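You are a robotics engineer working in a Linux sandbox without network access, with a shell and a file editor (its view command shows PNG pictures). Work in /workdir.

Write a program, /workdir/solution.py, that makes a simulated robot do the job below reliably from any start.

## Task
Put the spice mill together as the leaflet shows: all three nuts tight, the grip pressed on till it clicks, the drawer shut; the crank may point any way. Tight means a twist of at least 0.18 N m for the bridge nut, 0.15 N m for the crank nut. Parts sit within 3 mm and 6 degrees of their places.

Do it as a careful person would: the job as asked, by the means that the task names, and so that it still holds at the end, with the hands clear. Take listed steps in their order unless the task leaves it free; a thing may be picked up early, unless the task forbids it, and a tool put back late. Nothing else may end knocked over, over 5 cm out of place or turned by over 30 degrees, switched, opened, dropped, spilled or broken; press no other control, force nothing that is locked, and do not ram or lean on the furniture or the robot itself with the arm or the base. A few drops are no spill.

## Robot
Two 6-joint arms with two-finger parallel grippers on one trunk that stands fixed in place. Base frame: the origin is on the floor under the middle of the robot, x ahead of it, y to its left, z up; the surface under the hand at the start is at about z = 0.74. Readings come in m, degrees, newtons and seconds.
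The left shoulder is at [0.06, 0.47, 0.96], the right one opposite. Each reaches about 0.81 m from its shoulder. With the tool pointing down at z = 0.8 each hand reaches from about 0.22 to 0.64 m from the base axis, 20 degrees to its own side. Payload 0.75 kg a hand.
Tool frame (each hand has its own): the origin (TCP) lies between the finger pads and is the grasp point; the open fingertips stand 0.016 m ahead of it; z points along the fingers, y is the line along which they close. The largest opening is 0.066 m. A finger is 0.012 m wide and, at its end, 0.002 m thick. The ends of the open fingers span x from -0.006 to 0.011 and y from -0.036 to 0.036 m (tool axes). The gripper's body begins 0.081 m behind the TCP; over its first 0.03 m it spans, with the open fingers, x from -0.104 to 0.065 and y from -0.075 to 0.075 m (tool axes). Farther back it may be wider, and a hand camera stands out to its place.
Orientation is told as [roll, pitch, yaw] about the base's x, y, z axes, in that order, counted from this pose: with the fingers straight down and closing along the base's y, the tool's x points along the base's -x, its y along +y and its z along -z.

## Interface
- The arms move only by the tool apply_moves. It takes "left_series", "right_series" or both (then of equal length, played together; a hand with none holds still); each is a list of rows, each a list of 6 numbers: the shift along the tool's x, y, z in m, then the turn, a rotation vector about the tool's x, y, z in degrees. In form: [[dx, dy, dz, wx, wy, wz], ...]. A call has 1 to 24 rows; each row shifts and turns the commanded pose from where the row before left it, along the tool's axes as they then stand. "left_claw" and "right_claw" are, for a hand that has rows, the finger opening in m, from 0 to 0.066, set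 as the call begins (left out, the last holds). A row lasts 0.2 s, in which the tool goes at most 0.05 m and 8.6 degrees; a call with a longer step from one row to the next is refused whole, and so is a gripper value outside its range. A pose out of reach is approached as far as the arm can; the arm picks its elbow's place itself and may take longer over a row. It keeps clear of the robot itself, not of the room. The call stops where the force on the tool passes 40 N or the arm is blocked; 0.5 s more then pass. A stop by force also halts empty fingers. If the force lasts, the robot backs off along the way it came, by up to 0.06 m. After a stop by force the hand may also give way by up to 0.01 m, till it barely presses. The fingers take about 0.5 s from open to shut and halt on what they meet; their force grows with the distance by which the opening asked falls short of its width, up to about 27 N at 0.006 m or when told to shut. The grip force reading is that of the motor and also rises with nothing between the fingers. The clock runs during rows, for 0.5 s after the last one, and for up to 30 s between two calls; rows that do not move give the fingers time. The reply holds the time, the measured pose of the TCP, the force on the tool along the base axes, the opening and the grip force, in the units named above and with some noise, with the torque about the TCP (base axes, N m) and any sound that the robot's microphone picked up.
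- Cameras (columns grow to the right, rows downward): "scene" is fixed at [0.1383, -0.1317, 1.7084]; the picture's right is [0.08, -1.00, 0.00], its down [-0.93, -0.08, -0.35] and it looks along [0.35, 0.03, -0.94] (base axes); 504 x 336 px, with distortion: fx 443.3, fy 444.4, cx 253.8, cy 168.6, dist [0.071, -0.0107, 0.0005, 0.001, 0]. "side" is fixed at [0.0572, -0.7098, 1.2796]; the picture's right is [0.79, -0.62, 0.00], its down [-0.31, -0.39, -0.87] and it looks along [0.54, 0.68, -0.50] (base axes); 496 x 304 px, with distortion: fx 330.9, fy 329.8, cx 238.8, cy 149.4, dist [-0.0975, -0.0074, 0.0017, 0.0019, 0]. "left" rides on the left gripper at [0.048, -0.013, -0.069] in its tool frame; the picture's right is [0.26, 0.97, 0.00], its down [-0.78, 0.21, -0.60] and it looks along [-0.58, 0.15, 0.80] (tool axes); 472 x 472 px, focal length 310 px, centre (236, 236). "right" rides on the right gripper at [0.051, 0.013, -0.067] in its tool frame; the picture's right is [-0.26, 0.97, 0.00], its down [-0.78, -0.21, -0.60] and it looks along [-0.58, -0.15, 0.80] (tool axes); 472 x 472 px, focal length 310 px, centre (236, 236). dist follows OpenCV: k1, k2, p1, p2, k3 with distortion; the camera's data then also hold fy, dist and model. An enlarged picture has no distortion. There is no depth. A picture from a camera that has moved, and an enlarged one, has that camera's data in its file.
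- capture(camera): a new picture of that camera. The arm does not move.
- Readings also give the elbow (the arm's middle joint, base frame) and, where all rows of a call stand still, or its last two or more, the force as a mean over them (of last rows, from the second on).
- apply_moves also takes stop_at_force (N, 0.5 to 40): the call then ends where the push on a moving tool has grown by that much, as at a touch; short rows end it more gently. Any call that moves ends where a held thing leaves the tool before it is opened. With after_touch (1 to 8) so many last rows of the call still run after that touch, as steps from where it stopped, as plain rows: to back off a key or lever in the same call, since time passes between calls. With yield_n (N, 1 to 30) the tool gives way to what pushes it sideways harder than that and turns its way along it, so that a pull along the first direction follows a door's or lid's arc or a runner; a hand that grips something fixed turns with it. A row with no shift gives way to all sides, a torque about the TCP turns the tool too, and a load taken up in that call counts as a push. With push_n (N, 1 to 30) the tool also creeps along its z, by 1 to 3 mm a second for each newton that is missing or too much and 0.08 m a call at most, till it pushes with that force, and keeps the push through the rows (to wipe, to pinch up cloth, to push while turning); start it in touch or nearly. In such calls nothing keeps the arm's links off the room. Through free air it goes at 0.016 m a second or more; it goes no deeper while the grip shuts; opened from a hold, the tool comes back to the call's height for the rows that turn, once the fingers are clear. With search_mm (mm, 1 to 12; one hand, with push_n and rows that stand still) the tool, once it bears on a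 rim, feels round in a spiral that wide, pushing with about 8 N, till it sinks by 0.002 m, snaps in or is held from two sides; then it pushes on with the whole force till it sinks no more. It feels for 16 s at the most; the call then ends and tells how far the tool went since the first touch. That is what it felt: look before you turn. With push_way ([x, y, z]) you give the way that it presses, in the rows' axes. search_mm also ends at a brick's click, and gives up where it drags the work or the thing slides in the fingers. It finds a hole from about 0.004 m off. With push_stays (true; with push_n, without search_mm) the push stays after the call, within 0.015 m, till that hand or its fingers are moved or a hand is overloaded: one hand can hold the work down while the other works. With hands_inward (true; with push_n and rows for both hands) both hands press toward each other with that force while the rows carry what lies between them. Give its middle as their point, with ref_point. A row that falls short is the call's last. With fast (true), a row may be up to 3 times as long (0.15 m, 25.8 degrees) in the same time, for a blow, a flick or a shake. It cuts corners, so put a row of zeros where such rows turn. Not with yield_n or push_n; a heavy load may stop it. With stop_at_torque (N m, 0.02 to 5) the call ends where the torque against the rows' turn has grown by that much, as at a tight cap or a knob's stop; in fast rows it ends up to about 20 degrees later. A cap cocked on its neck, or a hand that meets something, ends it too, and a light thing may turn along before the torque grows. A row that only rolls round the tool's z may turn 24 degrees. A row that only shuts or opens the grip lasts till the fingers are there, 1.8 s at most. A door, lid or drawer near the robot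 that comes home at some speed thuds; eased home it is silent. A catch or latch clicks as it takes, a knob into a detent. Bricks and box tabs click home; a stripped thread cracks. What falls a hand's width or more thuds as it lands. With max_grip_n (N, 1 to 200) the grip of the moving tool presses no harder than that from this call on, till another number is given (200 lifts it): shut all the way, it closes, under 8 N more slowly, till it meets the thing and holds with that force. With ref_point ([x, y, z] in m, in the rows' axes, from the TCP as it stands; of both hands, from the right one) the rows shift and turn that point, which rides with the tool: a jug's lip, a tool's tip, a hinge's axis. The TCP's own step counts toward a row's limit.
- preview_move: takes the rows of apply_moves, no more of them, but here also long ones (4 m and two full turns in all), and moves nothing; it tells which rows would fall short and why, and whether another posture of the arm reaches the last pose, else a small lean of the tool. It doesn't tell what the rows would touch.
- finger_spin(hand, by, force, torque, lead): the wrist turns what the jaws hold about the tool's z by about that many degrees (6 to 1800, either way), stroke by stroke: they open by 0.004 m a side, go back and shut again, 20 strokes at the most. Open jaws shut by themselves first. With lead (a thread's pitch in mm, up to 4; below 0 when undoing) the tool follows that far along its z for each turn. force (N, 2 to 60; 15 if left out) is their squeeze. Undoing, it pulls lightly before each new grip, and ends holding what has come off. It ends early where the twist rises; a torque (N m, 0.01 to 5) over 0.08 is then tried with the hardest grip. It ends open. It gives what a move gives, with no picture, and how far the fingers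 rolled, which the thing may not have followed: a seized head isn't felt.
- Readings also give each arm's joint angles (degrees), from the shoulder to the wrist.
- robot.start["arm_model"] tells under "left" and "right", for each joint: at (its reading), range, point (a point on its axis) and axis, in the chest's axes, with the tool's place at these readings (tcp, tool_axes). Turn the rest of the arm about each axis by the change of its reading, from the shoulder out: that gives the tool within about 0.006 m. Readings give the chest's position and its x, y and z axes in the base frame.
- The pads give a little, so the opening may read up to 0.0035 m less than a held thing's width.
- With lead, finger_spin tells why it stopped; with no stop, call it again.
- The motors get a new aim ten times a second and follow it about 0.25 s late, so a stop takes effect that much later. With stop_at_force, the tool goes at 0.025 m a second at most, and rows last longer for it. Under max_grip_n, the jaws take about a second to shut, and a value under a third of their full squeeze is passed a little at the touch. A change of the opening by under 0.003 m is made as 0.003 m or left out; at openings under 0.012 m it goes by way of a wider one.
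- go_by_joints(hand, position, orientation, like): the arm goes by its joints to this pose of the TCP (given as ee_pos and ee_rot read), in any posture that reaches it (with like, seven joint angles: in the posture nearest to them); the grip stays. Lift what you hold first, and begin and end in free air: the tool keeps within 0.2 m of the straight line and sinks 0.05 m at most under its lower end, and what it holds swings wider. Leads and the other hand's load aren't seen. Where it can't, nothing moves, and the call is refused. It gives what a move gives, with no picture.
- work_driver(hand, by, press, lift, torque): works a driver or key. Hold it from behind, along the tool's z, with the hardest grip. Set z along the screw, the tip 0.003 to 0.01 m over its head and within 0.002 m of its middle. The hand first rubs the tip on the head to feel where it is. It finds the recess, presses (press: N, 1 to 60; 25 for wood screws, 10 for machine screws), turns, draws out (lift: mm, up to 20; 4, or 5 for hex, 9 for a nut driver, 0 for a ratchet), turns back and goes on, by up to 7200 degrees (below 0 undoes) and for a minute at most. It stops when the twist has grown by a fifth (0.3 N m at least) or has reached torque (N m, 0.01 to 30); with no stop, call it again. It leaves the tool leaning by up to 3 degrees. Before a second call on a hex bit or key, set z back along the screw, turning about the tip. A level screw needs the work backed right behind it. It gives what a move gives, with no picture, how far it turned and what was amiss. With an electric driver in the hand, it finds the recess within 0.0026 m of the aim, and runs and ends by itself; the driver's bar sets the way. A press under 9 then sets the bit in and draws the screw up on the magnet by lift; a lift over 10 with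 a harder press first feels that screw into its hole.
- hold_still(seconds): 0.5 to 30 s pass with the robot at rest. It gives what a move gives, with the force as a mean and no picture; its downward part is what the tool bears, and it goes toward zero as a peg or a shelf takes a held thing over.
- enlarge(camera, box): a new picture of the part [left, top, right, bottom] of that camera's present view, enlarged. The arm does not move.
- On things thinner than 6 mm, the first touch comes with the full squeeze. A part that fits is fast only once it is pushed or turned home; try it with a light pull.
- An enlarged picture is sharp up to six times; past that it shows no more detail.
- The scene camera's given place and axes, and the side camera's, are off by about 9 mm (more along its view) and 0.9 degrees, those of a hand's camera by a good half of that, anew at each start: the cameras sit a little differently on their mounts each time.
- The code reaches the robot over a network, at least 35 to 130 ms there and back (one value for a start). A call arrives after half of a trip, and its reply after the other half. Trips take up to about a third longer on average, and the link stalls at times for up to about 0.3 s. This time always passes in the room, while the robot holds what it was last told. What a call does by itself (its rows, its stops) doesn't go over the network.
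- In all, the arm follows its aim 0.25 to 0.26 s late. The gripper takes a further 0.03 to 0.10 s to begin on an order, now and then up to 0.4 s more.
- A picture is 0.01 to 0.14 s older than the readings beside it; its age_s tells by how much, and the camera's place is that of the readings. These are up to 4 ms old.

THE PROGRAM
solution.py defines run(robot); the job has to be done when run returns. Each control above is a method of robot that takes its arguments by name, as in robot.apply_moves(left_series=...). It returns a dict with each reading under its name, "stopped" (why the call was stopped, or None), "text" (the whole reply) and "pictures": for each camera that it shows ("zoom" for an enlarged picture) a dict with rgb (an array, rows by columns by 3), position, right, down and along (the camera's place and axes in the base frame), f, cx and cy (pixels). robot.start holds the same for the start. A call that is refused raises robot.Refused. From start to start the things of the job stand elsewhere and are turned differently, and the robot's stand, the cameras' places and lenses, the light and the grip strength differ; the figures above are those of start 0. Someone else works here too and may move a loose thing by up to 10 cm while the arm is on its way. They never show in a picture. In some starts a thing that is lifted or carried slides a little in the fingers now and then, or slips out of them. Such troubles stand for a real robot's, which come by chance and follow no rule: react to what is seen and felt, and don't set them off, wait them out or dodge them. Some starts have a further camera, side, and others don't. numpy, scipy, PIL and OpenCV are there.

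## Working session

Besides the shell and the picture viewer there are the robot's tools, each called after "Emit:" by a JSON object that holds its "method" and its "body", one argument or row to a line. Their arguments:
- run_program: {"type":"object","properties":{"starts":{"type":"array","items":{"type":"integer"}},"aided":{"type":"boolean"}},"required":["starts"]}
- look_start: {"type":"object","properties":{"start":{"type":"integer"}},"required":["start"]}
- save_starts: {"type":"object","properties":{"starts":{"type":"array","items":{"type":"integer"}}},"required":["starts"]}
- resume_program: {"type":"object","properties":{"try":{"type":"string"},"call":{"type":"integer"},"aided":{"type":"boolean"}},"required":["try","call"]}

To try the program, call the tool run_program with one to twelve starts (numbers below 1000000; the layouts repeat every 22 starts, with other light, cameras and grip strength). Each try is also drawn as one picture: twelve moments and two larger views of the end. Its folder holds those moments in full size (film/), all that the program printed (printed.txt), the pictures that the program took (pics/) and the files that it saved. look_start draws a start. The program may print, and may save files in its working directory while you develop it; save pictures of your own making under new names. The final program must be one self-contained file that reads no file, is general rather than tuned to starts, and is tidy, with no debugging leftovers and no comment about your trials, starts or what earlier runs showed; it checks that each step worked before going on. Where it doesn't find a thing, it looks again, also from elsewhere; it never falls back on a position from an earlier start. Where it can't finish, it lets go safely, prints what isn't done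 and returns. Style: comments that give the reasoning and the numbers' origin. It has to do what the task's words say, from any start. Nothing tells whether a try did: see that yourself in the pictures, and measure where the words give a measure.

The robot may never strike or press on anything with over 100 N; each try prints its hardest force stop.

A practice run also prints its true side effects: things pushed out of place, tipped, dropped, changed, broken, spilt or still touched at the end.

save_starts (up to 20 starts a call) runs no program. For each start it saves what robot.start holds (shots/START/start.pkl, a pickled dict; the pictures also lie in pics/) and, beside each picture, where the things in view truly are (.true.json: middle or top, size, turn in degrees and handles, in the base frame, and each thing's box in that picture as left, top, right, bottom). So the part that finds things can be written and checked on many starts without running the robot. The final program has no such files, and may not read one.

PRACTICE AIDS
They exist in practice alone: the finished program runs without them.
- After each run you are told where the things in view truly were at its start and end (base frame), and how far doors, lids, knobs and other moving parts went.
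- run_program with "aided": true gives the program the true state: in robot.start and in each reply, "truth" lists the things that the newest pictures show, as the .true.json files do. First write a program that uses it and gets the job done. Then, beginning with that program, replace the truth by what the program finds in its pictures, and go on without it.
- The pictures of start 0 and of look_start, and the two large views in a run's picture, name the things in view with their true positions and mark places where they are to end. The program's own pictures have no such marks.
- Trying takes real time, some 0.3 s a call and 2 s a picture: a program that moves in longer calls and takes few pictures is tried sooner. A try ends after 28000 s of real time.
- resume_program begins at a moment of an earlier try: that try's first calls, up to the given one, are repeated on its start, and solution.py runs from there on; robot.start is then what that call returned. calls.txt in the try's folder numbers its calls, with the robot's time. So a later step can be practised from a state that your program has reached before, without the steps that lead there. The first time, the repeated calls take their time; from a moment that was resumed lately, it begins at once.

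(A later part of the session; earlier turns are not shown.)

```bash
cd /workdir; awk '/==== STEP 7/,/==== STEP 8/' runs/037_start7/printed.txt | cut -c1-150 | head -120
```

```text
==== STEP 7 run the first bridge nut down call 448 t 521.6
PLAN nut left 0.0 0.8 [-4.5   0.   18.79] 30 [  0.    48.   122.     0.     0.     8.87]
   see 453 nut 0.85 n254 d [ 1.72  0.69  0.56  0.14 -0.11  0.  ]
   see 455 nut 0.84 n363 d [ 0.09 -0.17  0.49  0.08 -0.09 -0.  ]
before [ 0.31  0.23 -0.28  0.08  0.11 -0.22]
width 24.5 [ 1.36 -0.3  -0.12 -0.11 -0.24 -0.26]
   see 469 nut 0.88 n364 d [ 1.44 -0.72  0.34 -0.2  -0.25  1.32]
    sink [-0.62  0.31 -2.99  0.49  0.12 -0.24] 0 [ 0.3 -1.2  0.3]
   see 475 mill 0.83 n77 d [ 0.01  0.22 -1.69  0.13 -0.01  0.12]
   see 476 nut 0.87 n362 d [-0.07 -0.01 -2.81 -0.12  0.65  0.46]
    sink [-0.72 -0.72  6.65 -0.01  0.26  0.35] 2.9 [-9.3  5.8  0.5]
    sink [-0.51 -0.83  6.41  0.24 -0.31  0.48] 5.6 [-8.8  4.7  9.4]
    wiggle [-0.69 -0.66  6.48  0.26 -0.73 -0.28] 5.7 [-7.8  5.4  3.8]
    sink [-0.69 -0.66  6.38  0.26 -0.73 -0.28] 8.6 [-6.8  2.6  8.3]
  LEFT nut 8 6.4 [-0.69 -0.66  6.38  0.26 -0.73 -0.28]
    pull [-0.21  0.06  0.24 -0.03  0.2  -0.01] [-2.   1.8 -1.8]
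    pull [5.49 7.29 5.67 0.17 0.52 0.68] [-1.3  1.2 -1.2]
   see 489 mill 0.86 n54 d [-1.14  0.06  0.09  0.08  0.27 -0.01]
   see 490 nut 0.87 n376 d [-0.88 -0.12  0.05 -0.04  0.11  0.31]
    sink [ 1.48  0.46  9.76 -0.04 -0.39  0.09] 3.1 [0.2 0.2 0.2]
    sink [ 0.62 -1.73  9.22 -0.47 -0.34 -0.06] 5.6 [ 1.  -1.1 -0.3]
    sink [ 0.33 -1.95  7.02 -0.46 -0.45 -0.33] 6.4 [ 1.4 -2.3  3.8]
    sink [ 0.65 -2.34  7.11 -0.61 -0.56 -0.23] 9.5 [ 0.5 -0.5  2.8]
    sink [ 1.07 -2.56  6.97 -0.66 -0.88 -0.37] 12.4 [ 0.9 -1.6  5.3]
    wiggle [-0.49 -0.07  5.96 -0.57 -0.97 -0.47] 11.3 [-2.9  1.8  4.5]
    sink [-0.49 -0.15  5.93 -0.48 -1.06 -0.52] 14.3 [-3.8  2.6  9.2]
  LEFT nut 8 5.9 [-0.49 -0.15  5.93 -0.48 -1.06 -0.52]
    pull [-0.11  0.18  0.12 -0.01  0.1  -0.  ] [ 1.6 -0.5  2.6]
    pull [-3.27  0.04  2.92  0.39  1.06  0.04] [ 0.2  0.1 -1.6]
    pull [-4.01  0.77  6.15  1.    1.62 -0.11] [-0.1  0.2 -2. ]
   see 507 mill 0.84 n71 d [-0.33  0.19 -1.18  0.14 -0.06  0.13]
   see 508 nut 0.87 n350 d [ 3.24  0.48 -1.34  1.56 -9.65  0.58]
    sink [-0.28  0.46  6.06  0.19  0.17 -0.11] 3.0 [ 2.4 -3.6  4.5]
    sink [-0.18  0.52  5.98 -0.17  0.02 -0.23] 5.9 [-5.2  4.1  2.7]
    sink [-0.08  0.43  5.9  -0.26  0.   -0.26] 8.8 [-3.4  2.1  7.1]
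    wiggle [ 0.02  0.51  5.81 -0.61 -0.02  0.3 ] 8.7 [-4.4  4.6  3.6]
    sink [ 0.12  0.5   5.71 -0.6  -0.02  0.4 ] 11.6 [-5.2  3.5  9.2]
  LEFT nut 8 5.7 [ 0.12  0.5   5.71 -0.6  -0.02  0.4 ]
    pull [-0.3   0.08  0.22 -0.01  0.1  -0.  ] [-1.7  3.  -1. ]
    pull [-0.17 -0.56  8.33 -0.11  0.2   0.17] [-1.2  1.7 -2. ]
   see 522 mill 0.82 n57 d [-0.07  0.01 -1.06  0.    0.01  0.16]
   see 523 nut 0.79 n369 d [-0.92  0.04  0.24  0.76 -0.32  0.02]
    sink [-0.4  -2.01  1.98 -0.2  -0.28  0.29] 1.5 [ 2.8 -2.9 -0.1]
    sink [-1.05 -0.06 -2.59  0.29  0.06 -0.26] 0 [ 2.2 -3.  -0.1]
    sink [ 1.19  0.02 10.35 -0.25 -0.1   0.01] 5.7 [-1.9  1.6 -0.2]
    sink [ 1.28  0.34  7.47 -0.34 -0.01  0.19] 5.8 [ 1.5 -1.6 -0.1]
    sink [ 1.6  -0.52  7.66 -0.59 -0.24  0.2 ] 9.0 [-1.   0.4 -0.3]
    sink [ 2.42 -1.28  7.35 -0.84 -0.47  0.2 ] 11.7 [ 0.8 -0.3  4.7]
    sink [ 3.24 -1.73  7.2  -0.9  -0.78  0.18] 14.6 [-0.1 -0.5  8.2]
    wiggle [ 0.34  1.05  7.47 -1.04 -1.    0.38] 14.8 [-3.8  3.2  3.2]
    sink [ 0.54  0.96  7.35 -1.03 -1.1   0.38] 17.7 [-0.2  1.1  8.8]
  LEFT nut 8 7.3 [ 0.54  0.96  7.35 -1.03 -1.1   0.38]
    pull [-2.05  1.19  0.06  0.38  0.66  0.05] [-2.5  2.3 -0.6]
    pull [-2.34  1.34  7.29  0.61  0.98 -0.13] [-4.3  2.7 -1.5]
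Trying to run the first bridge nut down: the nut did not go into its place.
    sink [ 0.48 -0.87  1.79 -0.13 -0.17  0.18] 2.3 [ 0.1 -0.6  0.7]
    sink [-0.15 -0.41 -2.49 -0.05 -0.07  0.06] 0.3 [ 1.9 -1.2  0.7]
   see 542 mill 0.81 n57 d [-0.3   0.23 -1.3  -0.02 -0.01  0.14]
   see 543 nut 0.80 n368 d [-0.02 -0.02  0.01 -0.11  0.06  0.48]
    sink [-0.55 -0.27  0.34  0.09  0.11  0.06] 0.8 [ 0.3  0.  -0.6]
    sink [-0.97 -0.17  5.41  0.28  0.02 -0.22] 0.7 [ 3.2 -3.1  3.3]
    sink [-0.87 -0.13  5.31  0.19 -0.1  -0.34] 3.6 [-1.7  0.4  0.8]
    sink [-0.76 -0.1   5.15 -0.18 -0.14 -0.36] 6.4 [-1.5  0.5  6.6]
    wiggle [-0.75 -0.05  5.24 -0.57  0.12 -0.02] 6.5 [-2.   1.8  1.1]
    sink [-0.76 -0.04  5.11 -0.56  0.03 -0.01] 9.4 [-5.1  4.2  1.9]
    sink [-0.55 -0.03  5.03 -0.65  0.01 -0.04] 12.3 [-6.6  4.8  8.3]
  LEFT nut 8 5.0 [-0.55 -0.03  5.03 -0.65  0.01 -0.04]
    pull [-0.31  0.07  0.21  0.08  0.11  0.03] [-3.   2.7 -2.5]
    pull [ 0.53 -0.45  8.58  0.01  0.01  0.21] [-1.5  1.8 -2.3]
   see 559 mill 0.79 n56 d [-0.3  -0.03 -0.67 -0.03 -0.03  0.13]
   see 560 nut 0.80 n373 d [-0.74  0.09 -0.13  0.82 -0.24  0.01]
    sink [ 0.35 -0.08  3.48 -0.   -0.34  0.22] 2.7 [ 2.2 -2.7  0. ]
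    sink [-0.46  0.27  2.59 -0.07  0.15  0.11] 4.8 [-1.5  1.3 -0.8]
    sink [-0.15 -0.03  3.37 -0.14  0.04  0.17] 8.6 [-2.4  2.7 -0.5]
    sink [ 0.89 -1.15  3.46 -0.31 -0.29 -0.29] 11.7 [ 1.1 -1.3  0.7]
    sink [ 0.37 -0.61 -1.   -0.24 -0.09 -0.42] 10.3 [ 1.3 -0.7  0.6]
    sink [-0.26 -0.2   6.48 -0.23 -0.08  0.01] 2.6 [-0.9 -0.4  1.3]
    sink [-0.47 -0.12  5.32  0.24 -0.02  0.07] 4.4 [-6.9  4.7  2.5]
    sink [-0.27 -0.2   5.2   0.34 -0.11 -0.09] 7.3 [-9.5  6.8  8.3]
    wiggle [-0.27 -0.15  5.01  0.24 -0.24 -0.4 ] 7.1 [-5.1  3.   7.2]
  LEFT nut 8 5.0 [-0.27 -0.15  5.01  0.24 -0.24 -0.4 ]
    pull [ 0.1   0.33  1.26 -0.03  0.3   0.07] [-2.7  3.3 -0.6]
    pull [ 1.72  1.49 10.04 -0.03  0.31  0.38] [-2.1  2.3 -1.4]
   see 573 mill 0.76 n56 d [ 0.1   0.59 -1.83 -0.01 -0.12  0.13]
   see 574 nut 0.80 n390 d [-1.17 -0.1   0.09 -0.03 -0.03 -0.73]
    sink [ 1.04  1.63  7.21 -0.05 -0.05  0.11] 5.0 [-3.4  3.9 -1.1]
    sink [ 1.24  1.65  6.59 -0.12 -0.16  0.29] 7.4 [-1.   1.2 -0.2]
    sink [ 1.47 -0.22  3.78 -0.2  -0.27  0.27] 7.6 [-0.1 -0.7  0.3]
    sink [ 1.56 -0.16  0.49 -0.29 -0.28  0.27] 7.3 [-0.3 -1.2 -0.1]
    sink [ 1.04  0.69  6.26 -0.07  0.03 -0.3 ] 1.2 [-0.3 -0.7  2.8]
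    sink [ 1.14  0.6   6.2   0.05 -0.15 -0.16] 4.1 [-1.7  1.   6. ]
    wiggle [ 1.13  0.6   6.03  0.18 -0.32  0.18] 4.0 [-1.4  2.2  6. ]
  LEFT nut 8 6.0 [ 1.13  0.6   6.03  0.18 -0.32  0.18]
    pull [-0.51  0.54  1.25  0.05  0.31  0.01] [-2.4  1.6 -1.6]
    pull [-1.51  1.1   5.98  0.37  0.75 -0.02] [-1.5  1.6 -1.8]
   see 590 mill 0.76 n52 d [-0.3   0.1  -0.91 -0.05 -0.03  0.12]
   see 591 nut 0.74 n404 d [-2.71 -0.26 -0.75  0.06 -0.01  0.16]
    sink [ 0.11 -2.94  9.54 -0.4  -0.41  0.35] 10.0 [-3.2  3.4 -0.7]
    sink [ 0.21 -3.03  9.45 -0.5  -0.43  0.32] 12.9 [ 0.4 -0.9  0.2]
    sink [ 0.3  -3.32  2.26 -0.59 -0.44  0.25] 8.8 [ 0.9 -1.2  0.7]
    sink [-0.42 -2.98 -1.12 -0.52 -0.34  0.12] 8.1 [ 1.9 -1.2 -0.1]
    sink [ 5.48  5.82  7.77 -0.09 -0.2   0.6 ] 2.9 [ 3.3 -2.4  0.2]
    sink [ 4.88  5.32  6.76  0.01 -0.18  0.64] 4.9 [ 1.3  1.5 -0.7]
    sink [ 4.88  5.19  2.98 -0.09 -0.21  0.44] 4.1 [2.6 1.4 0.4]
    sink [ 5.08  4.99  2.89 -0.18 -0.22  0.51] 7.0 [2.5 1.  0.4]
    sink [ 5.68  5.06  1.94 -0.14 -0.52  0.43] 9.0 [2.  0.3 5.5]
  LEFT nut 8 1.9 [ 5.68  5.06  1.94 -0.14 -0.52  0.43]
    pull [-1.34  1.33  0.01  0.33  0.36  0.23] [ 1.9  2.4 -1.3]
    pull [-3.37  2.38  3.46  0.8   1.02  0.08] [ 1.5  3.  -1.9]
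    pull [-11.5   -9.75  15.32   0.43   1.06  -1.28] [-0.7  0.9 -1.8]
Trying to run the first bridge nut down: the nut did not go into its place.
   see 615 nut 0.79 n405 d [-0.73  1.31 -0.39  1.42  1.42 -1.12]
    sink [ 0.03 -2.11 14.26  0.01  0.11 -0.09] 1.4 [0.6 0.5 1.5]
    sink [-0.14 -1.32 11.35 -0.33 -0.1  -0.05] 2.5 [ 0.3 -0.4  0.6]
    sink [-1.09  0.61  6.97 -0.24 -0.07 -0.12] 2.1 [-0.4 -0.6  0. ]
    sink [-1.27  0.97  0.94  0.12  0.31 -0.19] 0.1 [-1.6  2.3  2.3]
PLAN nut left 0.0 1.0 [-3.08  0.   19.46] 20 [  0.    48.   122.     0.     0.     8.87]
   see 624 nut 0.77 n295 d [ 0.07  0.53  1.22  0.1  -0.08 -0.  ]
   see 626 nut 0.82 n382 d [ 0.33 -0.01  1.31  0.12 -0.08 -0.  ]
before [ 0.19  0.53 -0.61  0.35  0.1   0.23]
```

```bash
cd /workdir; ls runs | tr '\n' ' '; for r in 021 022 023 024 025 026; do for d in runs/${r}_*; do echo "## $d"; grep -nE "pull|LEFT|caught" $d/printed.txt | head -8; done; done
```

```text
002_start17 003_start10 004_start0 005_start0 006_start0 007_start4 008_start1 008_start4 008_start6 009_start4 010_start4 011_start7 012_start0 012_start1 012_start10 012_start2 012_start3 012_start4 012_start5 012_start6 012_start8 012_start9 013_start11 013_start12 013_start13 013_start14 013_start15 013_start16 013_start17 013_start18 013_start19 014_start9 015_start9 016_start9 017_start9 018_start9 019_start9 020_start9 021_start9 022_start9 023_start9 024_start9 025_start9 026_start9 027_start9 028_start9 029_start9 030_start9 031_start9 032_start9 033_start9 034_start9 035_start9 036_start2 036_start5 036_start7 036_start9 037_start14 037_start16 037_start4 037_start7 ## runs/021_start9
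32:LEFT 2.6205370843524918 10.270982162902015
## runs/022_start9
## runs/023_start9
## runs/024_start9
22:LEFT -0.23897428697372902
## runs/025_start9
21:LEFT 3.9693428661357757
## runs/026_start9
```

```bash
cd /workdir; for r in 021 024 025; do echo "## $r"; cut -c1-160 runs/${r}_start9/printed.txt | head -60; done; grep -l "pull" runs/0[23]*/printed.txt
```

```text
## 021
left 10.000000000000028 (np.int64(18), np.int64(-126))
left 20.0 (np.int64(12), np.int64(-126))
left 30.0 (np.int64(12), np.int64(-120))
left 38.0 (np.int64(12), np.int64(-120))
left 45.0 (np.int64(-48), np.int64(-120))
left 52.0 (np.int64(-54), np.int64(-120))
right 10.000000000000028 (0, 0)
right 20.0 (0, 0)
right 30.0 (0, 0)
right 38.0 (0, 0)
right 45.0 (0, 0)
right 52.0 (0, 0)
PLAN nut left 0.6 0.9 [-4.5   0.   18.79] 30 [  0.  48. 122.   0.   0. -80.]
   see 377 nut 0.87 n253 d [ 1.24  0.69  0.16  0.05  0.01 -0.  ]
   see 379 nut 0.86 n362 d [ 0.21 -0.17 -0.01 -0.04 -0.03 -0.  ]
before [-0.13 -1.15 -0.68 -0.09  0.07 -0.06]
width 24.5 [ 0.63 -1.66 -0.97 -0.39 -0.2   0.04]
   see 395 nut 0.85 n371 d [-0.23 -0.26 -0.51 -0.07 -0.22 -0.28]
-4.0 100
CHECKPOINT nut_held call 396 t 489.3 wall 31
    sink [-1.28 -1.93  0.56 -0.36 -0.17 -0.3 ] 1.1 [ 0.3 -0.4  0.8]
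   see 402 mill 0.92 n86 d [-0.1   0.87 -0.59  0.06 -0.16 -0.  ]
   see 403 nut 0.89 n370 d [-0.05 -0.02 -0.03 -0.    0.09  0.28]
    sink [-0.99 -1.07  0.34  0.18  0.1  -0.1 ] 0 [ 0.  -1.8  0. ]
    sink [ 0.88 -0.21  7.38  0.09 -0.02 -0.1 ] 0.5 [-0.6 -0.2  0.9]
    sink [ 0.35 -0.19  4.3   0.11 -0.04 -0.05] 1.4 [-1.9  0.1  2.9]
    sink [ 0.54 -0.15  4.03 -0.   -0.56 -0.24] 5.2 [-2.3  1.1 10. ]
    sink [ 0.62 -0.2   3.95 -0.19 -0.66 -0.42] 8.1 [-6.2  2.6 13.4]
    sink [ 1.15  0.04  3.33 -0.44 -0.96 -0.34] 10.5 [-6.2  4.8 12.9]
    wiggle [ 1.48 -0.11  2.71 -0.52 -1.05 -0.17] 7.4 [-7.   4.8 12.2]
    sink [ 1.5  -0.1   2.62 -0.52 -1.06 -0.27] 10.3 [-8.1  4.9 14. ]
LEFT 2.6205370843524918 10.270982162902015
   see 413 nut 0.88 n382 d [-2.61  0.32  1.42  0.71  1.27 -0.29]
part at [ -0.59  47.93 128.73   0.16   0.22  -4.58]
   TRUTH bridge nut [  0.23  47.67 136.  ] size [26. 26. 16.] yaw -19.0 {'tilt': 0, 'foot_top_z': [0.868, 0.884]}
   TRUTH bridge nut [-268.77 -151.33    8.  ] size [26. 26. 16.] yaw 22.0 {'tilt': 0, 'foot_top_z': [0.74, 0.756]}
CHECKPOINT nut_on call 415 t 514.5 wall 62
turned [-1.7  1.   8.9] [ 0.01 -0.13  0.1 ]
   see 417 nut 0.86 n376 d [0.3  1.73 2.48 0.52 0.26 0.94]
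part at [   1.05   48.19  128.69   -0.15    0.04 -102.94]
   TRUTH bridge nut [  0.23  47.67 136.  ] size [26. 26. 16.] yaw -118.0 {'tilt': 0, 'foot_top_z': [0.868, 0.884]}
   TRUTH bridge nut [-268.77 -151.33    8.  ] size [26. 26. 16.] yaw 22.0 {'tilt': 0, 'foot_top_z': [0.74, 0.756]}
back [-15.07   4.04 -30.85   2.     1.53  -1.78]
   see 421 nut 0.87 n295 d [ 0.12 -0.38 -0.52  0.17  0.02 -0.  ]
free at [  0.11  47.62 128.17   0.17   0.02  -0.  ]
   ! 424 {'stopped': 'stopped in row 4 (left hand): the force on the tool passed its limit at 40 N (the readings are from after the stop); the commanded pose is
   ! 425 {'stops so far': '1, the hardest at 40 N'}
   ! 426 {'stops so far': '1, the hardest at 40 N'}
   ! 427 {'stops so far': '1, the hardest at 40 N'}
   ! 428 {'stopped': 'stopped in row 8 (left hand): the force on the tool passed its limit at 44 N (the readings are from after the stop); the commanded pose is
   ! 429 {'stops so far': '2, the hardest at 44 N'}
settled [-17.47  -9.17 -16.65   1.68   2.38  -1.53]
   ! 430 {'stops so far': '2, the hardest at 44 N'}
width 0.0
   ! 431 {'stops so far': '2, the hardest at 44 N'}
turned [-4.2  1.  -1.3] [-0.04 -0.02  0.01]
   see 432 nut 0.03 n87 d [ 0.18  0.07  0.74 -0.33 -0.19  0.25]
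part at [ 16.26  60.7  151.34   0.89  -2.88 -97.89]
   TRUTH bridge nut [  0.23  47.67 136.  ] size [26. 26. 16.] yaw -155.0 {'tilt': 0, 'foot_top_z': [0.868, 0.884]}
   TRUTH bridge nut [-268.77 -151.33    8.  ] size [26. 26. 16.] yaw 22.0 {'tilt': 0, 'foot_top_z': [0.74, 0.756]}
## 024
   TRUTH mill bridge [  1.23   0.67 116.  ] yaw 90.0 {'tilt': 2}
   TRUTH bridge nut [  0.23  47.67 130.  ] yaw -155.0 {}
PLAN nut right 0.6 1.6 [-6.36  0.   17.36] 45 [  0.   -48.   122.     0.     0.    88.31]
   ! 619 {'right hand out of reach, approached as far as the arm can': "row 24 (row 24: the arm would meet the robot's body; short by 0.012 m and 1.0 degrees)"}
   ! 620 {'right hand out of reach, approached as far as the arm can': "row 1 (row 1: the arm would meet the robot's body; short by 0.012 m and 1.0 degrees)"}
   see 621 nut 0.83 n295 d [-0.83  0.96 -0.09 -0.   -0.44  0.  ]
   ! 622 {'right hand out of reach, approached as far as the arm can': "row 1 (row 1: the arm would meet the robot's body; short by 0.008 m and 1.0 degrees)"}
   see 623 nut 0.81 n431 d [ 0.06  0.03 -0.01  0.05 -0.03 -0.  ]
   ! 632 {'right hand out of reach, approached as far as the arm can': "row 1 (row 1: the arm would meet the robot's body; short by 0.003 m and 0.0 degrees)"}
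before [-8.62  5.84 31.04 -0.66  0.79 -0.03]
width 0.0 [-8.52  6.02 31.23 -0.72  0.71  0.07]
   see 645 nut 0.02 n444 d [ 1.16  0.06  0.01 -0.01 -1.46 -0.22]
stroke 78
   see 650 mill 0.91 n59 d [ 0.25  0.63 -1.4   0.02 -0.01  0.17]
   see 651 nut 0.07 n380 d [ 0.2  -1.58 -5.27 -0.99 -0.56  0.07]
    sink [ 0.28  0.37  8.36  0.49 -0.21 -0.16] 5.9 [-1.  -0.1  0.3]
    sink [ 0.28  0.67 10.16  0.6  -0.35  0.01] 10.7 [-0.4 -0.1 -0.4]
    sink [ 1.21  0.87  9.46  0.72 -0.7   0.05] 13.0 [3.6 2.1 0. ]
    sink [ 0.97  0.6   4.56  0.72 -0.63  0.  ] 11.1 [3.2 2.4 0.1]
    sink [ 1.78  0.79  4.36  0.82 -0.76 -0.04] 13.9 [3.4 2.3 0.6]
    sink [ 0.82  0.41 -0.24  0.61 -0.56 -0.04] 12.3 [-0.4 -0.6 -0.2]
LEFT -0.23897428697372902
   see 660 nut 0.08 n460 d [-1.19 -0.06 -1.17  1.47  2.16 -0.71]
part at [  0.93 -46.77 123.79   2.86  -0.5   87.5 ]
   TRUTH bridge nut [  0.23  47.67 130.  ] yaw -155.0 {}
CHECKPOINT nut_on call 662 t 907.9 wall 124
   stroke -78.0 [-1.  -2.2 -0.2] [-0.02  0.   -0.02] 0.0
PULL [ 0.58 -0.2  19.08 -0.49 -0.03  0.06] [-0.4 -1.5 -0.8]
   TRUTH bridge nut [  0.23  47.67 130.  ] yaw -155.0 {}
[ 1.51  1.61  4.88  0.4  -0.41 -0.1 ] [0.2 1.2 0.9]
   back [ 1.46 -1.87  0.46 -0.1  -0.35 -0.28] [0.  1.3 1.7]
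   see 668 nut 0.10 n295 d [ 0.23  0.27  1.07  0.54 -0.92  0.  ]
Z 6.28 7.3519512194726815 919.0
   stroke -77.0 [-2.7 -3.9 -0.4] [0.03 0.04 0.01] 0.0
   back [ 4.09 -2.5   0.58 -0.2  -0.28 -0.29] [-4.6 -2.7  0.4]
   stroke -78.0 [-2.4 -5.5  0.4] [0.04 0.03 0.06] 0.0
   back [ 2.04 -0.38  2.69  0.3  -0.34 -0.27] [0.9 0.5 0.6]
   stroke -77.0 [-2.9 -3.6  0.3] [0.02 0.02 0.  ] 0.0
   back [ 4.16 -2.31  1.5  -0.51 -0.28 -0.69] [0.1 0.7 1.3]
   ! 678 {'stopped': 'stopped in row 5 (right hand): the torque grew by the amount asked; the commanded pose is now the measured one', 'stopped in row 5 (right 
   stroke -7.0 [-1.   0.2  0.3] [-0.06 -0.05 -0.2 ] 5.3
   back [ 1.33  1.8   9.73  0.63 -0.98  0.7 ] [ 0.9 -0.2  1.3]
   see 684 nut 0.17 n288 d [ 3.63 -0.43  1.67 -0.85  0.08 -0.  ]
Z 5.62 7.293452748861284 951.7
CHECKPOINT snug call 685 t 952.9 wall 148
   TRUTH mill bridge [  0.23   0.67 116.  ] yaw 90.0 {'tilt': 2}
   TRUTH bridge nut [  0.23  47.67 130.  ] yaw -156.0 {}
0 171.0 [2.1 1.  1.8] [-0.03  0.09  0.04] 0.0
   TRUTH bridge nut [  0.23  47.67 130.  ] yaw -156.0 {}
1 163.0 [1.9 0.6 1.7] [-0.04  0.09  0.07] 0.0
   TRUTH bridge nut [  0.23  47.67 130.  ] yaw -156.0 {}
2 155.0 [3.  1.1 1.8] [-0.07  0.05  0.05] 0.0
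   TRUTH bridge nut [  0.23  47.67 130.  ] yaw -156.0 {}
3 146.0 [3.1 3.6 0.5] [-0.04  0.04 -0.01] 0.0
   TRUTH bridge nut [  0.23  47.67 130.  ] yaw -156.0 {}
4 138.0 [2.9 1.9 1.3] [-0.05  0.07 -0.01] 0.0
   TRUTH bridge nut [  0.23  47.67 130.  ] yaw -156.0 {}
5 130.0 [-0.6 -0.3 -2.4] [ 0.11 -0.01  0.02] 0.0
   TRUTH bridge nut [  0.23  47.67 130.  ] yaw -156.0 {}
6 122.0 [-2.2 -3.1 -0.7] [ 0.06 -0.02  0.01] 0.0
## 025
   TRUTH mill bridge [  1.23   0.67 116.  ] yaw 90.0 {'tilt': 2}
   TRUTH bridge nut [  0.23  47.67 130.  ] yaw -155.0 {}
PLAN nut right 0.6 1.6 [-6.36  0.   17.36] 45 [  0.   -48.   122.     0.     0.    88.31]
   see 622 nut 0.79 n261 d [ 0.93  1.27 -0.22 -0.3  -0.16 -0.  ]
   see 624 nut 0.78 n359 d [-0.    0.08 -0.07 -0.03  0.01 -0.  ]
before [ 0.55 -0.06  0.09  0.32  0.21 -0.04]
width 24.9 [ 1.04  0.54  0.1   0.4   0.3  -0.01]
   see 637 nut 0.88 n354 d [ 0.57  0.56 -0.08 -0.06  0.06 -0.14]
stroke 78
    sink [ 1.13 -0.06  3.54 -0.11  0.23 -0.22] 0 [0.2 0.  1.2]
    sink [-0.61 -1.1  -6.55 -0.51  0.07  0.31] 0 [2.  1.8 0.2]
   see 643 mill 0.79 n111 d [ 0.28 -0.14 -0.62  0.13  0.02  0.28]
   see 644 nut 0.86 n355 d [ 0.06  0.12 -0.11 -0.07  0.01  0.42]
    sink [-0.84  0.24  4.38  0.49 -0.06  0.06] 3.9 [ 3.9  2.5 -1.4]
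    sink [-0.86  0.23  4.38  0.29  0.01 -0.06] 7.9 [-0.5  0.2  0.2]
    sink [-0.56  0.33  4.58  0.29 -0.13 -0.11] 11.1 [ 1.2  2.3 -1. ]
    sink [-0.34  0.64  4.27  0.59 -0.12 -0.11] 13.8 [3.  1.1 3.8]
    sink [-0.23  0.74  4.17  0.69 -0.19 -0.18] 16.7 [-0.5 -1.5  4.6]
    sink [-0.23  0.74  4.17  0.69 -0.19 -0.18] 19.7 [-4.1 -4.5  3.1]
    sink [-0.02  0.94  3.97  0.99 -0.04 -0.24] 22.5 [-5.8 -7.6  6.6]
LEFT 3.9693428661357757
   see 657 nut 0.87 n357 d [-0.11 -1.76 -0.12 -1.86  0.08  0.34]
part at [  0.65 -48.   129.02  -0.66   0.58  88.38]
   TRUTH bridge nut [  0.23  47.67 130.  ] yaw -155.0 {}
   TRUTH bridge nut [  0.23 -48.33 136.  ] yaw -54.0 {'tilt': 1}
CHECKPOINT nut_on call 659 t 865.5 wall 42
   stroke -78.0 [-3.5 -3.9  2.1] [0.17 0.14 0.06] 24.3
PULL [-1.04  0.13  0.86 -0.84  1.13  0.06] [  9.    9.1 -13.3]
   TRUTH bridge nut [  0.23  47.67 130.  ] yaw -155.0 {}
   TRUTH bridge nut [  0.23 -48.33 136.  ] yaw -125.0 {}
[-0.44  0.49  0.25 -0.72 -0.17 -0.4 ] [-4.8 -3.9  7.9]
   back [ 5.69 -3.5  11.53 -0.02 -0.6   0.07] [-0.6  0.2  1.7]
   see 671 nut 0.89 n293 d [-0.34 -0.29  0.67 -0.19  0.1  -0.  ]
Z 6.28 6.951768411586315 885.5
   stroke -78.0 [-0.7 -3.2 -8.2] [0.13 0.03 0.05] 24.3
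   back [ 3.55  3.3  22.32  0.95 -2.04  0.17] [-0.2 -1.1  0.3]
   stroke -78.0 [-1.4 -3.   0.1] [0.19 0.06 0.02] 24.3
   back [ 1.31  0.36  3.55 -0.61 -0.9  -0.03] [0.7 1.7 0.6]
   stroke -78.0 [-4.  -4.9  2. ] [0.11 0.07 0.  ] 24.9
   back [ 1.89 -0.53  2.07 -0.14 -0.09 -0.26] [-1.  -1.4  1.3]
   stroke -78.0 [ 2.7  1.1 -0.4] [0.17 0.02 0.05] 24.9
   back [-0.29 -1.42  1.19 -0.64  0.04 -0.13] [ 0.1 -0.6  0.4]
   stroke -78.0 [-2.9 -3.9  1.7] [0.11 0.06 0.04] 24.3
   back [ 0.02  0.07 -0.59 -0.73 -0.25 -0.01] [0.1 0.4 0.7]
   see 687 nut 0.84 n293 d [ 0.03 -0.55  0.87 -0.24  0.08 -0.  ]
Z 5.2 6.07829016449773 924.2
   stroke -78.0 [ 1.  -1.6 -1.9] [ 0.1  -0.02  0.07] 24.5
   back [ 1.03 -2.42  4.51 -0.33 -0.3  -0.59] [-2.1 -1.4  0.4]
   stroke -78.0 [ 0.7 -0.9 -1.2] [0.1  0.04 0.03] 24.9
   back [ 0.27  0.96  7.03 -0.33 -0.31 -0.27] [0.2 0.5 0.7]
   stroke -78.0 [-3.6 -3.4  1.1] [0.17 0.08 0.02] 24.3
   back [ 2.19 -1.95  1.46 -0.93 -0.4   0.06] [-0.6 -0.1  0.9]
   stroke -78.0 [ 1.6  0.4 -2.9] [ 0.22 -0.05  0.06] 24.3
   back [-0.85 -0.71  3.67 -0.43 -0.32  0.12] [2.2 0.4 0.6]
   stroke -78.0 [-4.3 -6.3  0.8] [0.12 0.08 0.02] 24.9
   back [ 0.93  0.37  3.09 -0.23 -0.38  0.05] [0.  1.3 0.8]
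   see 705 nut 0.88 n294 d [-0.08 -0.18  0.9  -0.16  0.13 -0.  ]
Z 4.12 5.023674259481723 965.1
   stroke -78.0 [ 0.3  0.  -4.2] [0.12 0.06 0.1 ] 24.3
   back [ 3.   -0.86 10.2  -0.21 -1.03 -0.18] [-0.2 -0.5  0.8]
runs/037_start16/printed.txt
runs/037_start4/printed.txt
runs/037_start7/printed.txt
```

```bash
cd /workdir; diff <(sed -n '/def caught/,/return True/p' src_ctx6/80_steps.py) <(sed -n '/def caught/,/return True/p' src/80_steps.py); sed -n '/def insert/,/def caught/p' src_ctx6/80_steps.py; ls dev/x*.py
```

```text
    def insert(self, hold, support):
        """Lowers the held part onto its seat.  Where it is held up, it is lifted and aimed anew."""
        arm, kind = hold.arm, hold.arm.held[0].kind
        way, self.seen = WAYS[kind], np.eye(4)

        def tool(height):
            return self.seen @ shift(z=height) @ hold.pose @ inv(arm.held[1])

        self.travel(arm, self.raised(arm, tool(way.rise), 22))
        arm.line(tool(way.rise + 10), 6)
        for entry in way.entries:
            goal = way.depth if entry == way.entries[-1] else entry - 5
            self.lower(arm, tool(entry + 9), step=10)
            for _ in range(4 if way.feel else 9):
                self.align(arm, support)
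                self.see_held(arm)
                self.lower(arm, tool(entry + 4), step=3)
                arm.settle(tool(entry + 2.5), 0.5, 3, 2, 6)
                left = self.lower(arm, tool(goal), entry - goal - 2, 3, way.feel, self.seen if kind == 'bridge' else None)
                print('  LEFT', kind, entry, round(left, 1), gap(tool(goal), arm.pose))
                if left < way.slack and (kind != 'nut' or self.caught(arm)):
                    break
                self.lift(arm, (tool(entry + 10) - arm.pose)[2, 3])
            else:
                raise Trouble(f'the {kind} did not go into its place')

    def caught(self, arm):
dev/x1.py
dev/x10.py
dev/x11.py
dev/x2.py
dev/x3.py
dev/x4.py
dev/x5.py
dev/x6.py
dev/x7.py
dev/x8.py
dev/x9.py
dev/xa.py
dev/xf.py
```

```bash
cd /workdir; for s in 7 4; do echo "### $s"; grep -E "HEIGHT|stroke |====|LEFT nut|pull" runs/037_start$s/printed.txt | cut -c1-150 | awk '/HEIGHT/{f=1} {a[NR]=$0} f&&!d{for(i=NR-6;i<NR;i++)print a[i]; d=1} f{print}' | head -75; done; grep -E "TRUTH" runs/026_start9/printed.txt | tail -8;  grep -E "TRUTH" runs/027_start9/printed.txt | tail -8
```

```text
### 7
  LEFT nut 8 6.6 [-0.6  -0.68  6.55 -0.    0.24 -0.17]
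    pull [ 0.21  0.23  1.76  0.03  0.3  -0.1 ] [-2.   0.2 -1.6]
    pull [ 0.52  2.2   9.14  0.46  0.49 -0.09] [-2.2  1.9 -1.1]
  LEFT nut 8 6.2 [ 0.22 -0.24  6.19  0.11 -0.33 -0.51]
    pull [-0.39  0.15  0.32 -0.28  0.45 -0.09] [ 0.9  0.  -7.7]
    stroke -101.0 [-1.3  1.6 -0.7] [ 0.07 -0.19  0.05] 24.3
  HEIGHT nut 0 6.02 0.95 [-0.74 -0.55  7.79] False 101 0
    stroke -101.0 [ -2.4   0.9 -12.6] [ 0.01 -0.08  0.05] 24.3
    stroke -102.0 [-3.   2.3  0. ] [ 0.02 -0.18  0.04] 24.9
    stroke -102.0 [-1.7  0.6 -0.5] [-0.1  -0.21  0.07] 24.5
    stroke -102.0 [-6.7  5.2  1.8] [ 0.05 -0.06  0.02] 24.8
  HEIGHT nut 4 6.66 0.94 [-1.01 -0.19  5.49] False 102 0.0
    stroke -102.0 [-1.6  1.  -0.6] [-0.03 -0.17  0.  ] 24.7
    stroke -102.0 [-3.1  2.3 -0.2] [ 0.04 -0.16  0.03] 24.5
    stroke -102.0 [-5.6  3.8  0.7] [ 0.04 -0.17  0.02] 24.8
    stroke -102.0 [-3.2  2.2 -0.4] [-0.03 -0.22 -0.02] 24.5
  HEIGHT nut 8 4.36 0.95 [-0.71 -0.49  5.37] False 102 0.0
    stroke -102.0 [-1.8  1.3  0.9] [-0.02 -0.23  0.03] 24.9
    stroke -102.0 [-5.   3.7  0.5] [ 0.01 -0.21  0.05] 24.4
    stroke -102.0 [ 1.2 -1.2  0.3] [-0.04 -0.23  0.01] 24.9
    stroke -102.0 [-1.   0.2 -4.1] [ 0.02 -0.12  0.07] 24.4
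  HEIGHT nut 12 4.24 0.96 [-0.79 -0.65  4.43] False 102 0.0
    stroke -102.0 [-2.3  0.4 -0.2] [ 0.   -0.19  0.04] 24.8
    stroke -102.0 [-1.1 -0.1  0.5] [-0.07 -0.2   0.04] 24.7
    stroke -102.0 [-3.9  2.6  0.6] [ 0.01 -0.26  0.01] 24.4
    stroke -102.0 [-3.8  2.3  1.5] [ 0.04 -0.13  0.05] 24.9
  HEIGHT nut 16 3.3 0.95 [-0.77 -0.56  3.09] False 102 0.0
    stroke -101.0 [ 1.2 -2.3 -6.8] [ 0.   -0.12  0.03] 24.4
    stroke -102.0 [-5.8  5.3  0. ] [ 0.04 -0.2   0.05] 24.9
    stroke -101.0 [  0.3  -1.5 -12.5] [-0.08 -0.04  0.09] 24.4
    stroke -102.0 [-2.6  1.5  0.2] [ 0.01 -0.23  0.03] 24.9
  HEIGHT nut 20 1.96 0.95 [-1.05 -0.77  2.49] False 102 0.0
    stroke -101.0 [ 1.6 -3.  -6.9] [-0.01 -0.05  0.05] 24.5
    stroke -101.0 [-4.2  2.8 -0.9] [-0.1  -0.1   0.08] 24.4
    stroke -47.0 [ 0.1  1.  -5.4] [-0.25 -0.03 -0.15] 24.4
  HEIGHT nut 23 1.8 0.92 [-0.86 -0.76  1.75] True 47 0.0
==== STEP 8 tighten the second bridge nut call 1134 t 1470.4
  LEFT nut 8 4.8 [ 0.76 -0.16  4.82  0.85 -0.29 -0.04]
    pull [-0.43 -0.24  0.27 -0.52  0.04 -0.13] [-2.5 -1.4 -4. ]
    pull [-0.68 -0.43  0.74 -1.37  0.21 -0.22] [  0.3   2.8 -13.3]
    stroke -108.0 [-3.5 -4.3  1. ] [ 0.19 -0.04  0.04] 24.4
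  HEIGHT nut 0 6.0 0.83 [-0.07 -0.23  6.21] False 108 0
    stroke -108.0 [-2.5 -3.9 -5. ] [ 0.2  -0.01  0.11] 24.7
    stroke -108.0 [-1.7 -2.8 -1.2] [0.29 0.01 0.09] 24.4
    stroke -108.0 [-4.8 -7.   1.5] [0.26 0.01 0.06] 24.4
    stroke -108.0 [-2.1 -3.4 -2.3] [0.16 0.06 0.09] 24.9
  HEIGHT nut 4 5.01 0.92 [ 0.11 -0.41  5.12] False 108 0.0
    stroke -108.0 [-4.6 -6.5 -5.3] [0.15 0.05 0.09] 24.4
    stroke -108.0 [-4.2 -4.  -0.1] [0.05 0.09 0.11] 24.4
    stroke -108.0 [-2.8 -2.7 -0.7] [ 0.2  -0.04  0.05] 24.9
    stroke -108.0 [-4.7 -6.3  1.3] [ 0.17 -0.01  0.07] 24.4
  HEIGHT nut 8 3.92 0.82 [-0.05 -0.22  3.8 ] False 108 0.0
    stroke -107.0 [ 2.2 -1.4 -0.9] [ 0.13 -0.02  0.13] 24.6
    stroke -108.0 [-5.1 -6.2  0.8] [ 0.23 -0.06  0.12] 24.4
    stroke -107.0 [-1.4 -2.5  0. ] [0.13 0.01 0.17] 24.8
    stroke -34.0 [ 0.1  1.  -3.6] [-0.01 -0.15 -0.1 ] 24.5
  HEIGHT nut 12 2.81 0.86 [ 0.04 -0.17  2.85] True 34 0.0
    stroke -38.0 [-1.8 -1.5  0.1] [ 0.   -0.13 -0.01] 24.5
  HEIGHT nut 13 2.74 0.92 [ 0.09 -0.38  2.94] True 38 0.0
    stroke -38.0 [-2.1 -2.4 -1.9] [ 0.05  0.   -0.02] 24.8
  HEIGHT nut 14 2.83 0.84 [ 0.1  -0.28  2.93] True 38 0.0
    stroke -7.0 [-1.   0.4 -0.8] [-0.02 -0.04  0.02] 24.8
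  HEIGHT nut 15 2.92 0.86 [ 0.17 -0.29  2.96] True 7 0.0
    stroke -4.0 [-1.2  1.4 -0.7] [-0.06 -0.13 -0.14] 24.5
  HEIGHT nut 0 2.9 0.87 [ 0.07 -0.38  2.94] True 4 0
    stroke -37.0 [-2.6 -0.4 -2.9] [-0.04 -0.14 -0.06] 24.5
  HEIGHT nut 1 2.84 0.87 [ 0.15 -0.32  2.94] True 37 0.0
    stroke -5.0 [ 1.9  3.5 -4.5] [-0.05 -0.02 -0.04] 24.7
  HEIGHT nut 2 2.93 0.88 [ 0.12 -0.34  2.93] True 5 0.0
    stroke -36.0 [-0.1  1.1 -1. ] [ 0.02 -0.08 -0.07] 24.5
  HEIGHT nut 3 2.83 0.9 [ 0.07 -0.27  2.85] True 36 0.0
    stroke -39.0 [-3.3 -3.  -0.1] [-0.06 -0.06  0.  ] 24.6
  HEIGHT nut 0 2.73 0.88 [ 0.09 -0.25  2.95] True 39 0
    stroke -36.0 [-2.8 -2.1 -1.5] [-0.04 -0.07 -0.05] 24.6
  HEIGHT nut 1 2.85 0.91 [ 0.08 -0.16  2.92] True 36 0.0
### 4
    pull [-0.75  0.64  2.    0.39  0.79 -0.29] [ 0.1  1.3 -2.6]
    pull [-2.69  1.57  4.75  1.26  1.32 -0.26] [-1.3  2.  -1.7]
  LEFT nut 8 3.4 [ 0.87 -0.08  3.38  0.52 -0.72 -0.02]
    pull [-0.21  0.1   0.1  -0.03  0.2   0.  ] [-3.8  2.7  2.3]
    pull [-0.84  0.52  0.5  -0.2   1.   -0.16] [ 4.2 -0.5 -8.8]
    stroke -84.0 [-3.7  2.8  2. ] [ 0.03 -0.16  0.07] 24.5
  HEIGHT nut 0 6.07 0.93 [-0.98 -0.29  7.55] False 84 0
    stroke -84.0 [ 1.4 -2.4 -1.5] [ 0.02 -0.24  0.04] 24.5
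    stroke -84.0 [-2.5  0.4 -7.4] [ 0.07 -0.11  0.03] 24.1
    stroke -84.0 [ 1.9 -2.5 -1.6] [-0.01 -0.13  0.03] 24.5
    stroke -85.0 [-3.7  2.  -0.2] [ 0.09 -0.23  0.03] 24.5
  HEIGHT nut 4 6.61 0.92 [-0.83 -0.32  6.29] False 85 0.0
    stroke -84.0 [ 0.6 -1.2 -0.2] [-0.04 -0.15  0.02] 24.5
    stroke -84.0 [-2.2  1.5  2.5] [ 0.04 -0.18  0.04] 24.5
    stroke -84.0 [-4.1  1.9  1. ] [ 0.02 -0.29  0.08] 24.5
    stroke -84.0 [-5.6  1.9  0.7] [ 0.06 -0.15  0.02] 24.5
  HEIGHT nut 8 5.35 0.94 [-0.91 -0.3   5.29] False 84 0.0
    stroke -85.0 [-5.5  2.6 -0.4] [-0.01 -0.26  0.05] 24.5
    stroke -84.0 [-3.7  1.7 -0.2] [-0.06 -0.04  0.06] 0.0
  HEIGHT nut 10 5.05 0.95 [-0.77 -0.25  4.74] False 0 0.0
    stroke -84.0 [-0.3 -0.6 -0.8] [ 0.   -0.17  0.02] 24.8
    stroke -84.0 [-0.1 -0.5 -0.7] [ 0.07 -0.2   0.05] 24.8
  HEIGHT nut 12 4.28 0.94 [-0.77 -0.29  4.19] False 84 0.0
    stroke -84.0 [-4.   2.5 -0.1] [ 0.05 -0.2  -0.01] 24.5
    stroke -84.0 [-1.  -0.5 -6. ] [ 0.09 -0.18  0.08] 24.5
    stroke -84.0 [-6.   4.4  0.9] [ 0.09 -0.2   0.  ] 24.5
    stroke -84.0 [-1.5 -0.6 -4.9] [ 0.1  -0.06  0.03] 24.5
  HEIGHT nut 16 3.25 0.91 [-0.87 -0.29  3.4 ] False 84 0.0
    stroke -84.0 [ 3.2 -5.1 -2.3] [ 0.05 -0.23  0.08] 24.5
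    stroke -84.0 [-8.7  6.   1.4] [ 0.13 -0.13  0.02] 24.5
    stroke -84.0 [-6.1  4.2  1.7] [ 0.09 -0.18  0.03] 24.5
    stroke -84.0 [-3.5  2.2 -0.3] [ 0.04 -0.26  0.03] 24.5
  HEIGHT nut 20 2.47 0.94 [-1.04 -0.33  2.65] False 84 0.0
    stroke -84.0 [-3.6  2.   0.2] [ 0.01 -0.2   0.01] 24.5
    stroke -84.0 [-3.7  1.6 -3.7] [-0.03 -0.18  0.09] 24.5
    stroke -84.0 [-1.5 -0.7 -8.4] [ 0.01 -0.14  0.07] 24.1
    stroke -84.0 [-11.2   8.3   2.2] [ 0.15 -0.1   0.01] 24.5
  HEIGHT nut 24 1.72 0.97 [-1.04 -0.23  1.67] False 84 0.0
    stroke -84.0 [-1.7  0.3 -6.7] [ 0.12 -0.11  0.03] 24.5
    stroke -84.0 [-4.3  3.4 -0.5] [ 0.04 -0.2   0.06] 24.5
    stroke -83.0 [-12.9  12.4   3.2] [-0.03  0.16 -0.11] 23.8
    stroke -52.0 [-4.7  3.7  5. ] [ 0.05  0.11 -0.07] 24.5
  HEIGHT nut 28 0.83 0.96 [-1.07 -0.35  0.75] True 52 83.11613982776275
==== STEP 8 tighten the second bridge nut call 960 t 1368.0
  LEFT nut 8 5.6 [-0.15  0.11  5.57  0.65 -0.53  0.38]
    pull [-0.33 -0.34  2.36 -0.49  0.21  0.09] [-4.  -3.9  0. ]
    pull [-0.88 -0.78 11.15 -0.6   0.3   0.03] [-4.5 -2.8 -1. ]
  LEFT nut 8 5.5 [ 0.69  1.93  5.47  0.83  0.09 -0.71]
    pull [-0.36 -1.03  4.02 -0.32 -0.14  0.29] [-4.8 -2.1 -0.3]
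    pull [ 0.04 -0.66 15.79 -0.24 -0.24  0.32] [-4.9 -2.2 -1.1]
  LEFT nut 8 6.0 [-0.17  1.05  6.03  0.53 -0.74  0.15]
    pull [-1.13 -1.17  2.38 -0.8   0.15  0.24] [-3.4 -0.6 -1.1]
    pull [-0.76 -1.1  13.64 -0.72  0.05  0.27] [-5.7 -2.5 -0.4]
  LEFT nut 8 4.8 [-0.14  1.66  4.83  0.53 -0.22  0.2 ]
    pull [-0.58 -0.74  2.42 -0.3   0.1   0.05] [-3.9 -2.5 -0.2]
    pull [ 0.09 -0.88 14.08 -0.32  0.02 -0.02] [-4.2 -2.6 -1. ]
  LEFT nut 8 6.8 [ 0.37  0.38  6.76  0.11  0.22 -0.1 ]
    pull [-0.19 -0.22  1.11 -0.19  0.17 -0.08] [-4.  -2.1 -0.8]
    pull [ 0.59 -0.47 11.48 -0.32  0.1  -0.06] [-5.1 -1.8 -0.1]
  LEFT nut 8 4.6 [-0.13  3.19  4.62  1.8  -1.82  0.16]
    pull [-0.47 -0.25  0.23 -0.41 -0.05  0.23] [4.4 5.6 1.5]
    pull [-1.52 -2.67  7.37 -1.17  0.98  0.06] [-3.7 -1.9 -0.4]
  LEFT nut 8 -0.2 [ -8.8  -11.09  -0.17   0.98  -1.5   -0.53]
    pull [-1.67  1.38  7.92 -0.11  0.    0.28] [-2.1 -0.8  0.4]
  LEFT nut 8 2.7 [-5.16 -0.7   2.7   0.7  -0.7   0.16]
    pull [-2.21 -2.67  0.1  -0.75  0.67 -0.05] [1.1 1.2 1.6]
    pull [-2.68 -2.97  0.22 -0.84  0.85  0.04] [-1.6 -0.7  1.2]
    pull [-5.14 -4.71  0.62 -1.47  1.69  0.16] [ 0.4  0.5 -1.8]
    pull [-5.73 -6.75  8.8  -1.48  1.61  0.12] [-1.3  0.2 -2.5]
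   TRUTH bridge nut [  0.23  47.67 130.  ] yaw -152.0 {}
   TRUTH bridge nut [  0.23 -48.33 130.  ] yaw 29.0 {}
   TRUTH mill bridge [  0.23  -0.33 115.  ] yaw 89.0 {}
   TRUTH bridge nut [  0.23  47.67 130.  ] yaw -152.0 {}
   TRUTH bridge nut [  0.23 -48.33 130.  ] yaw 29.0 {}
   TRUTH mill bridge [  0.23  -0.33 115.  ] yaw 89.0 {}
   TRUTH bridge nut [  0.23  47.67 130.  ] yaw -152.0 {}
   TRUTH bridge nut [  0.23 -48.33 130.  ] yaw 29.0 {}
```

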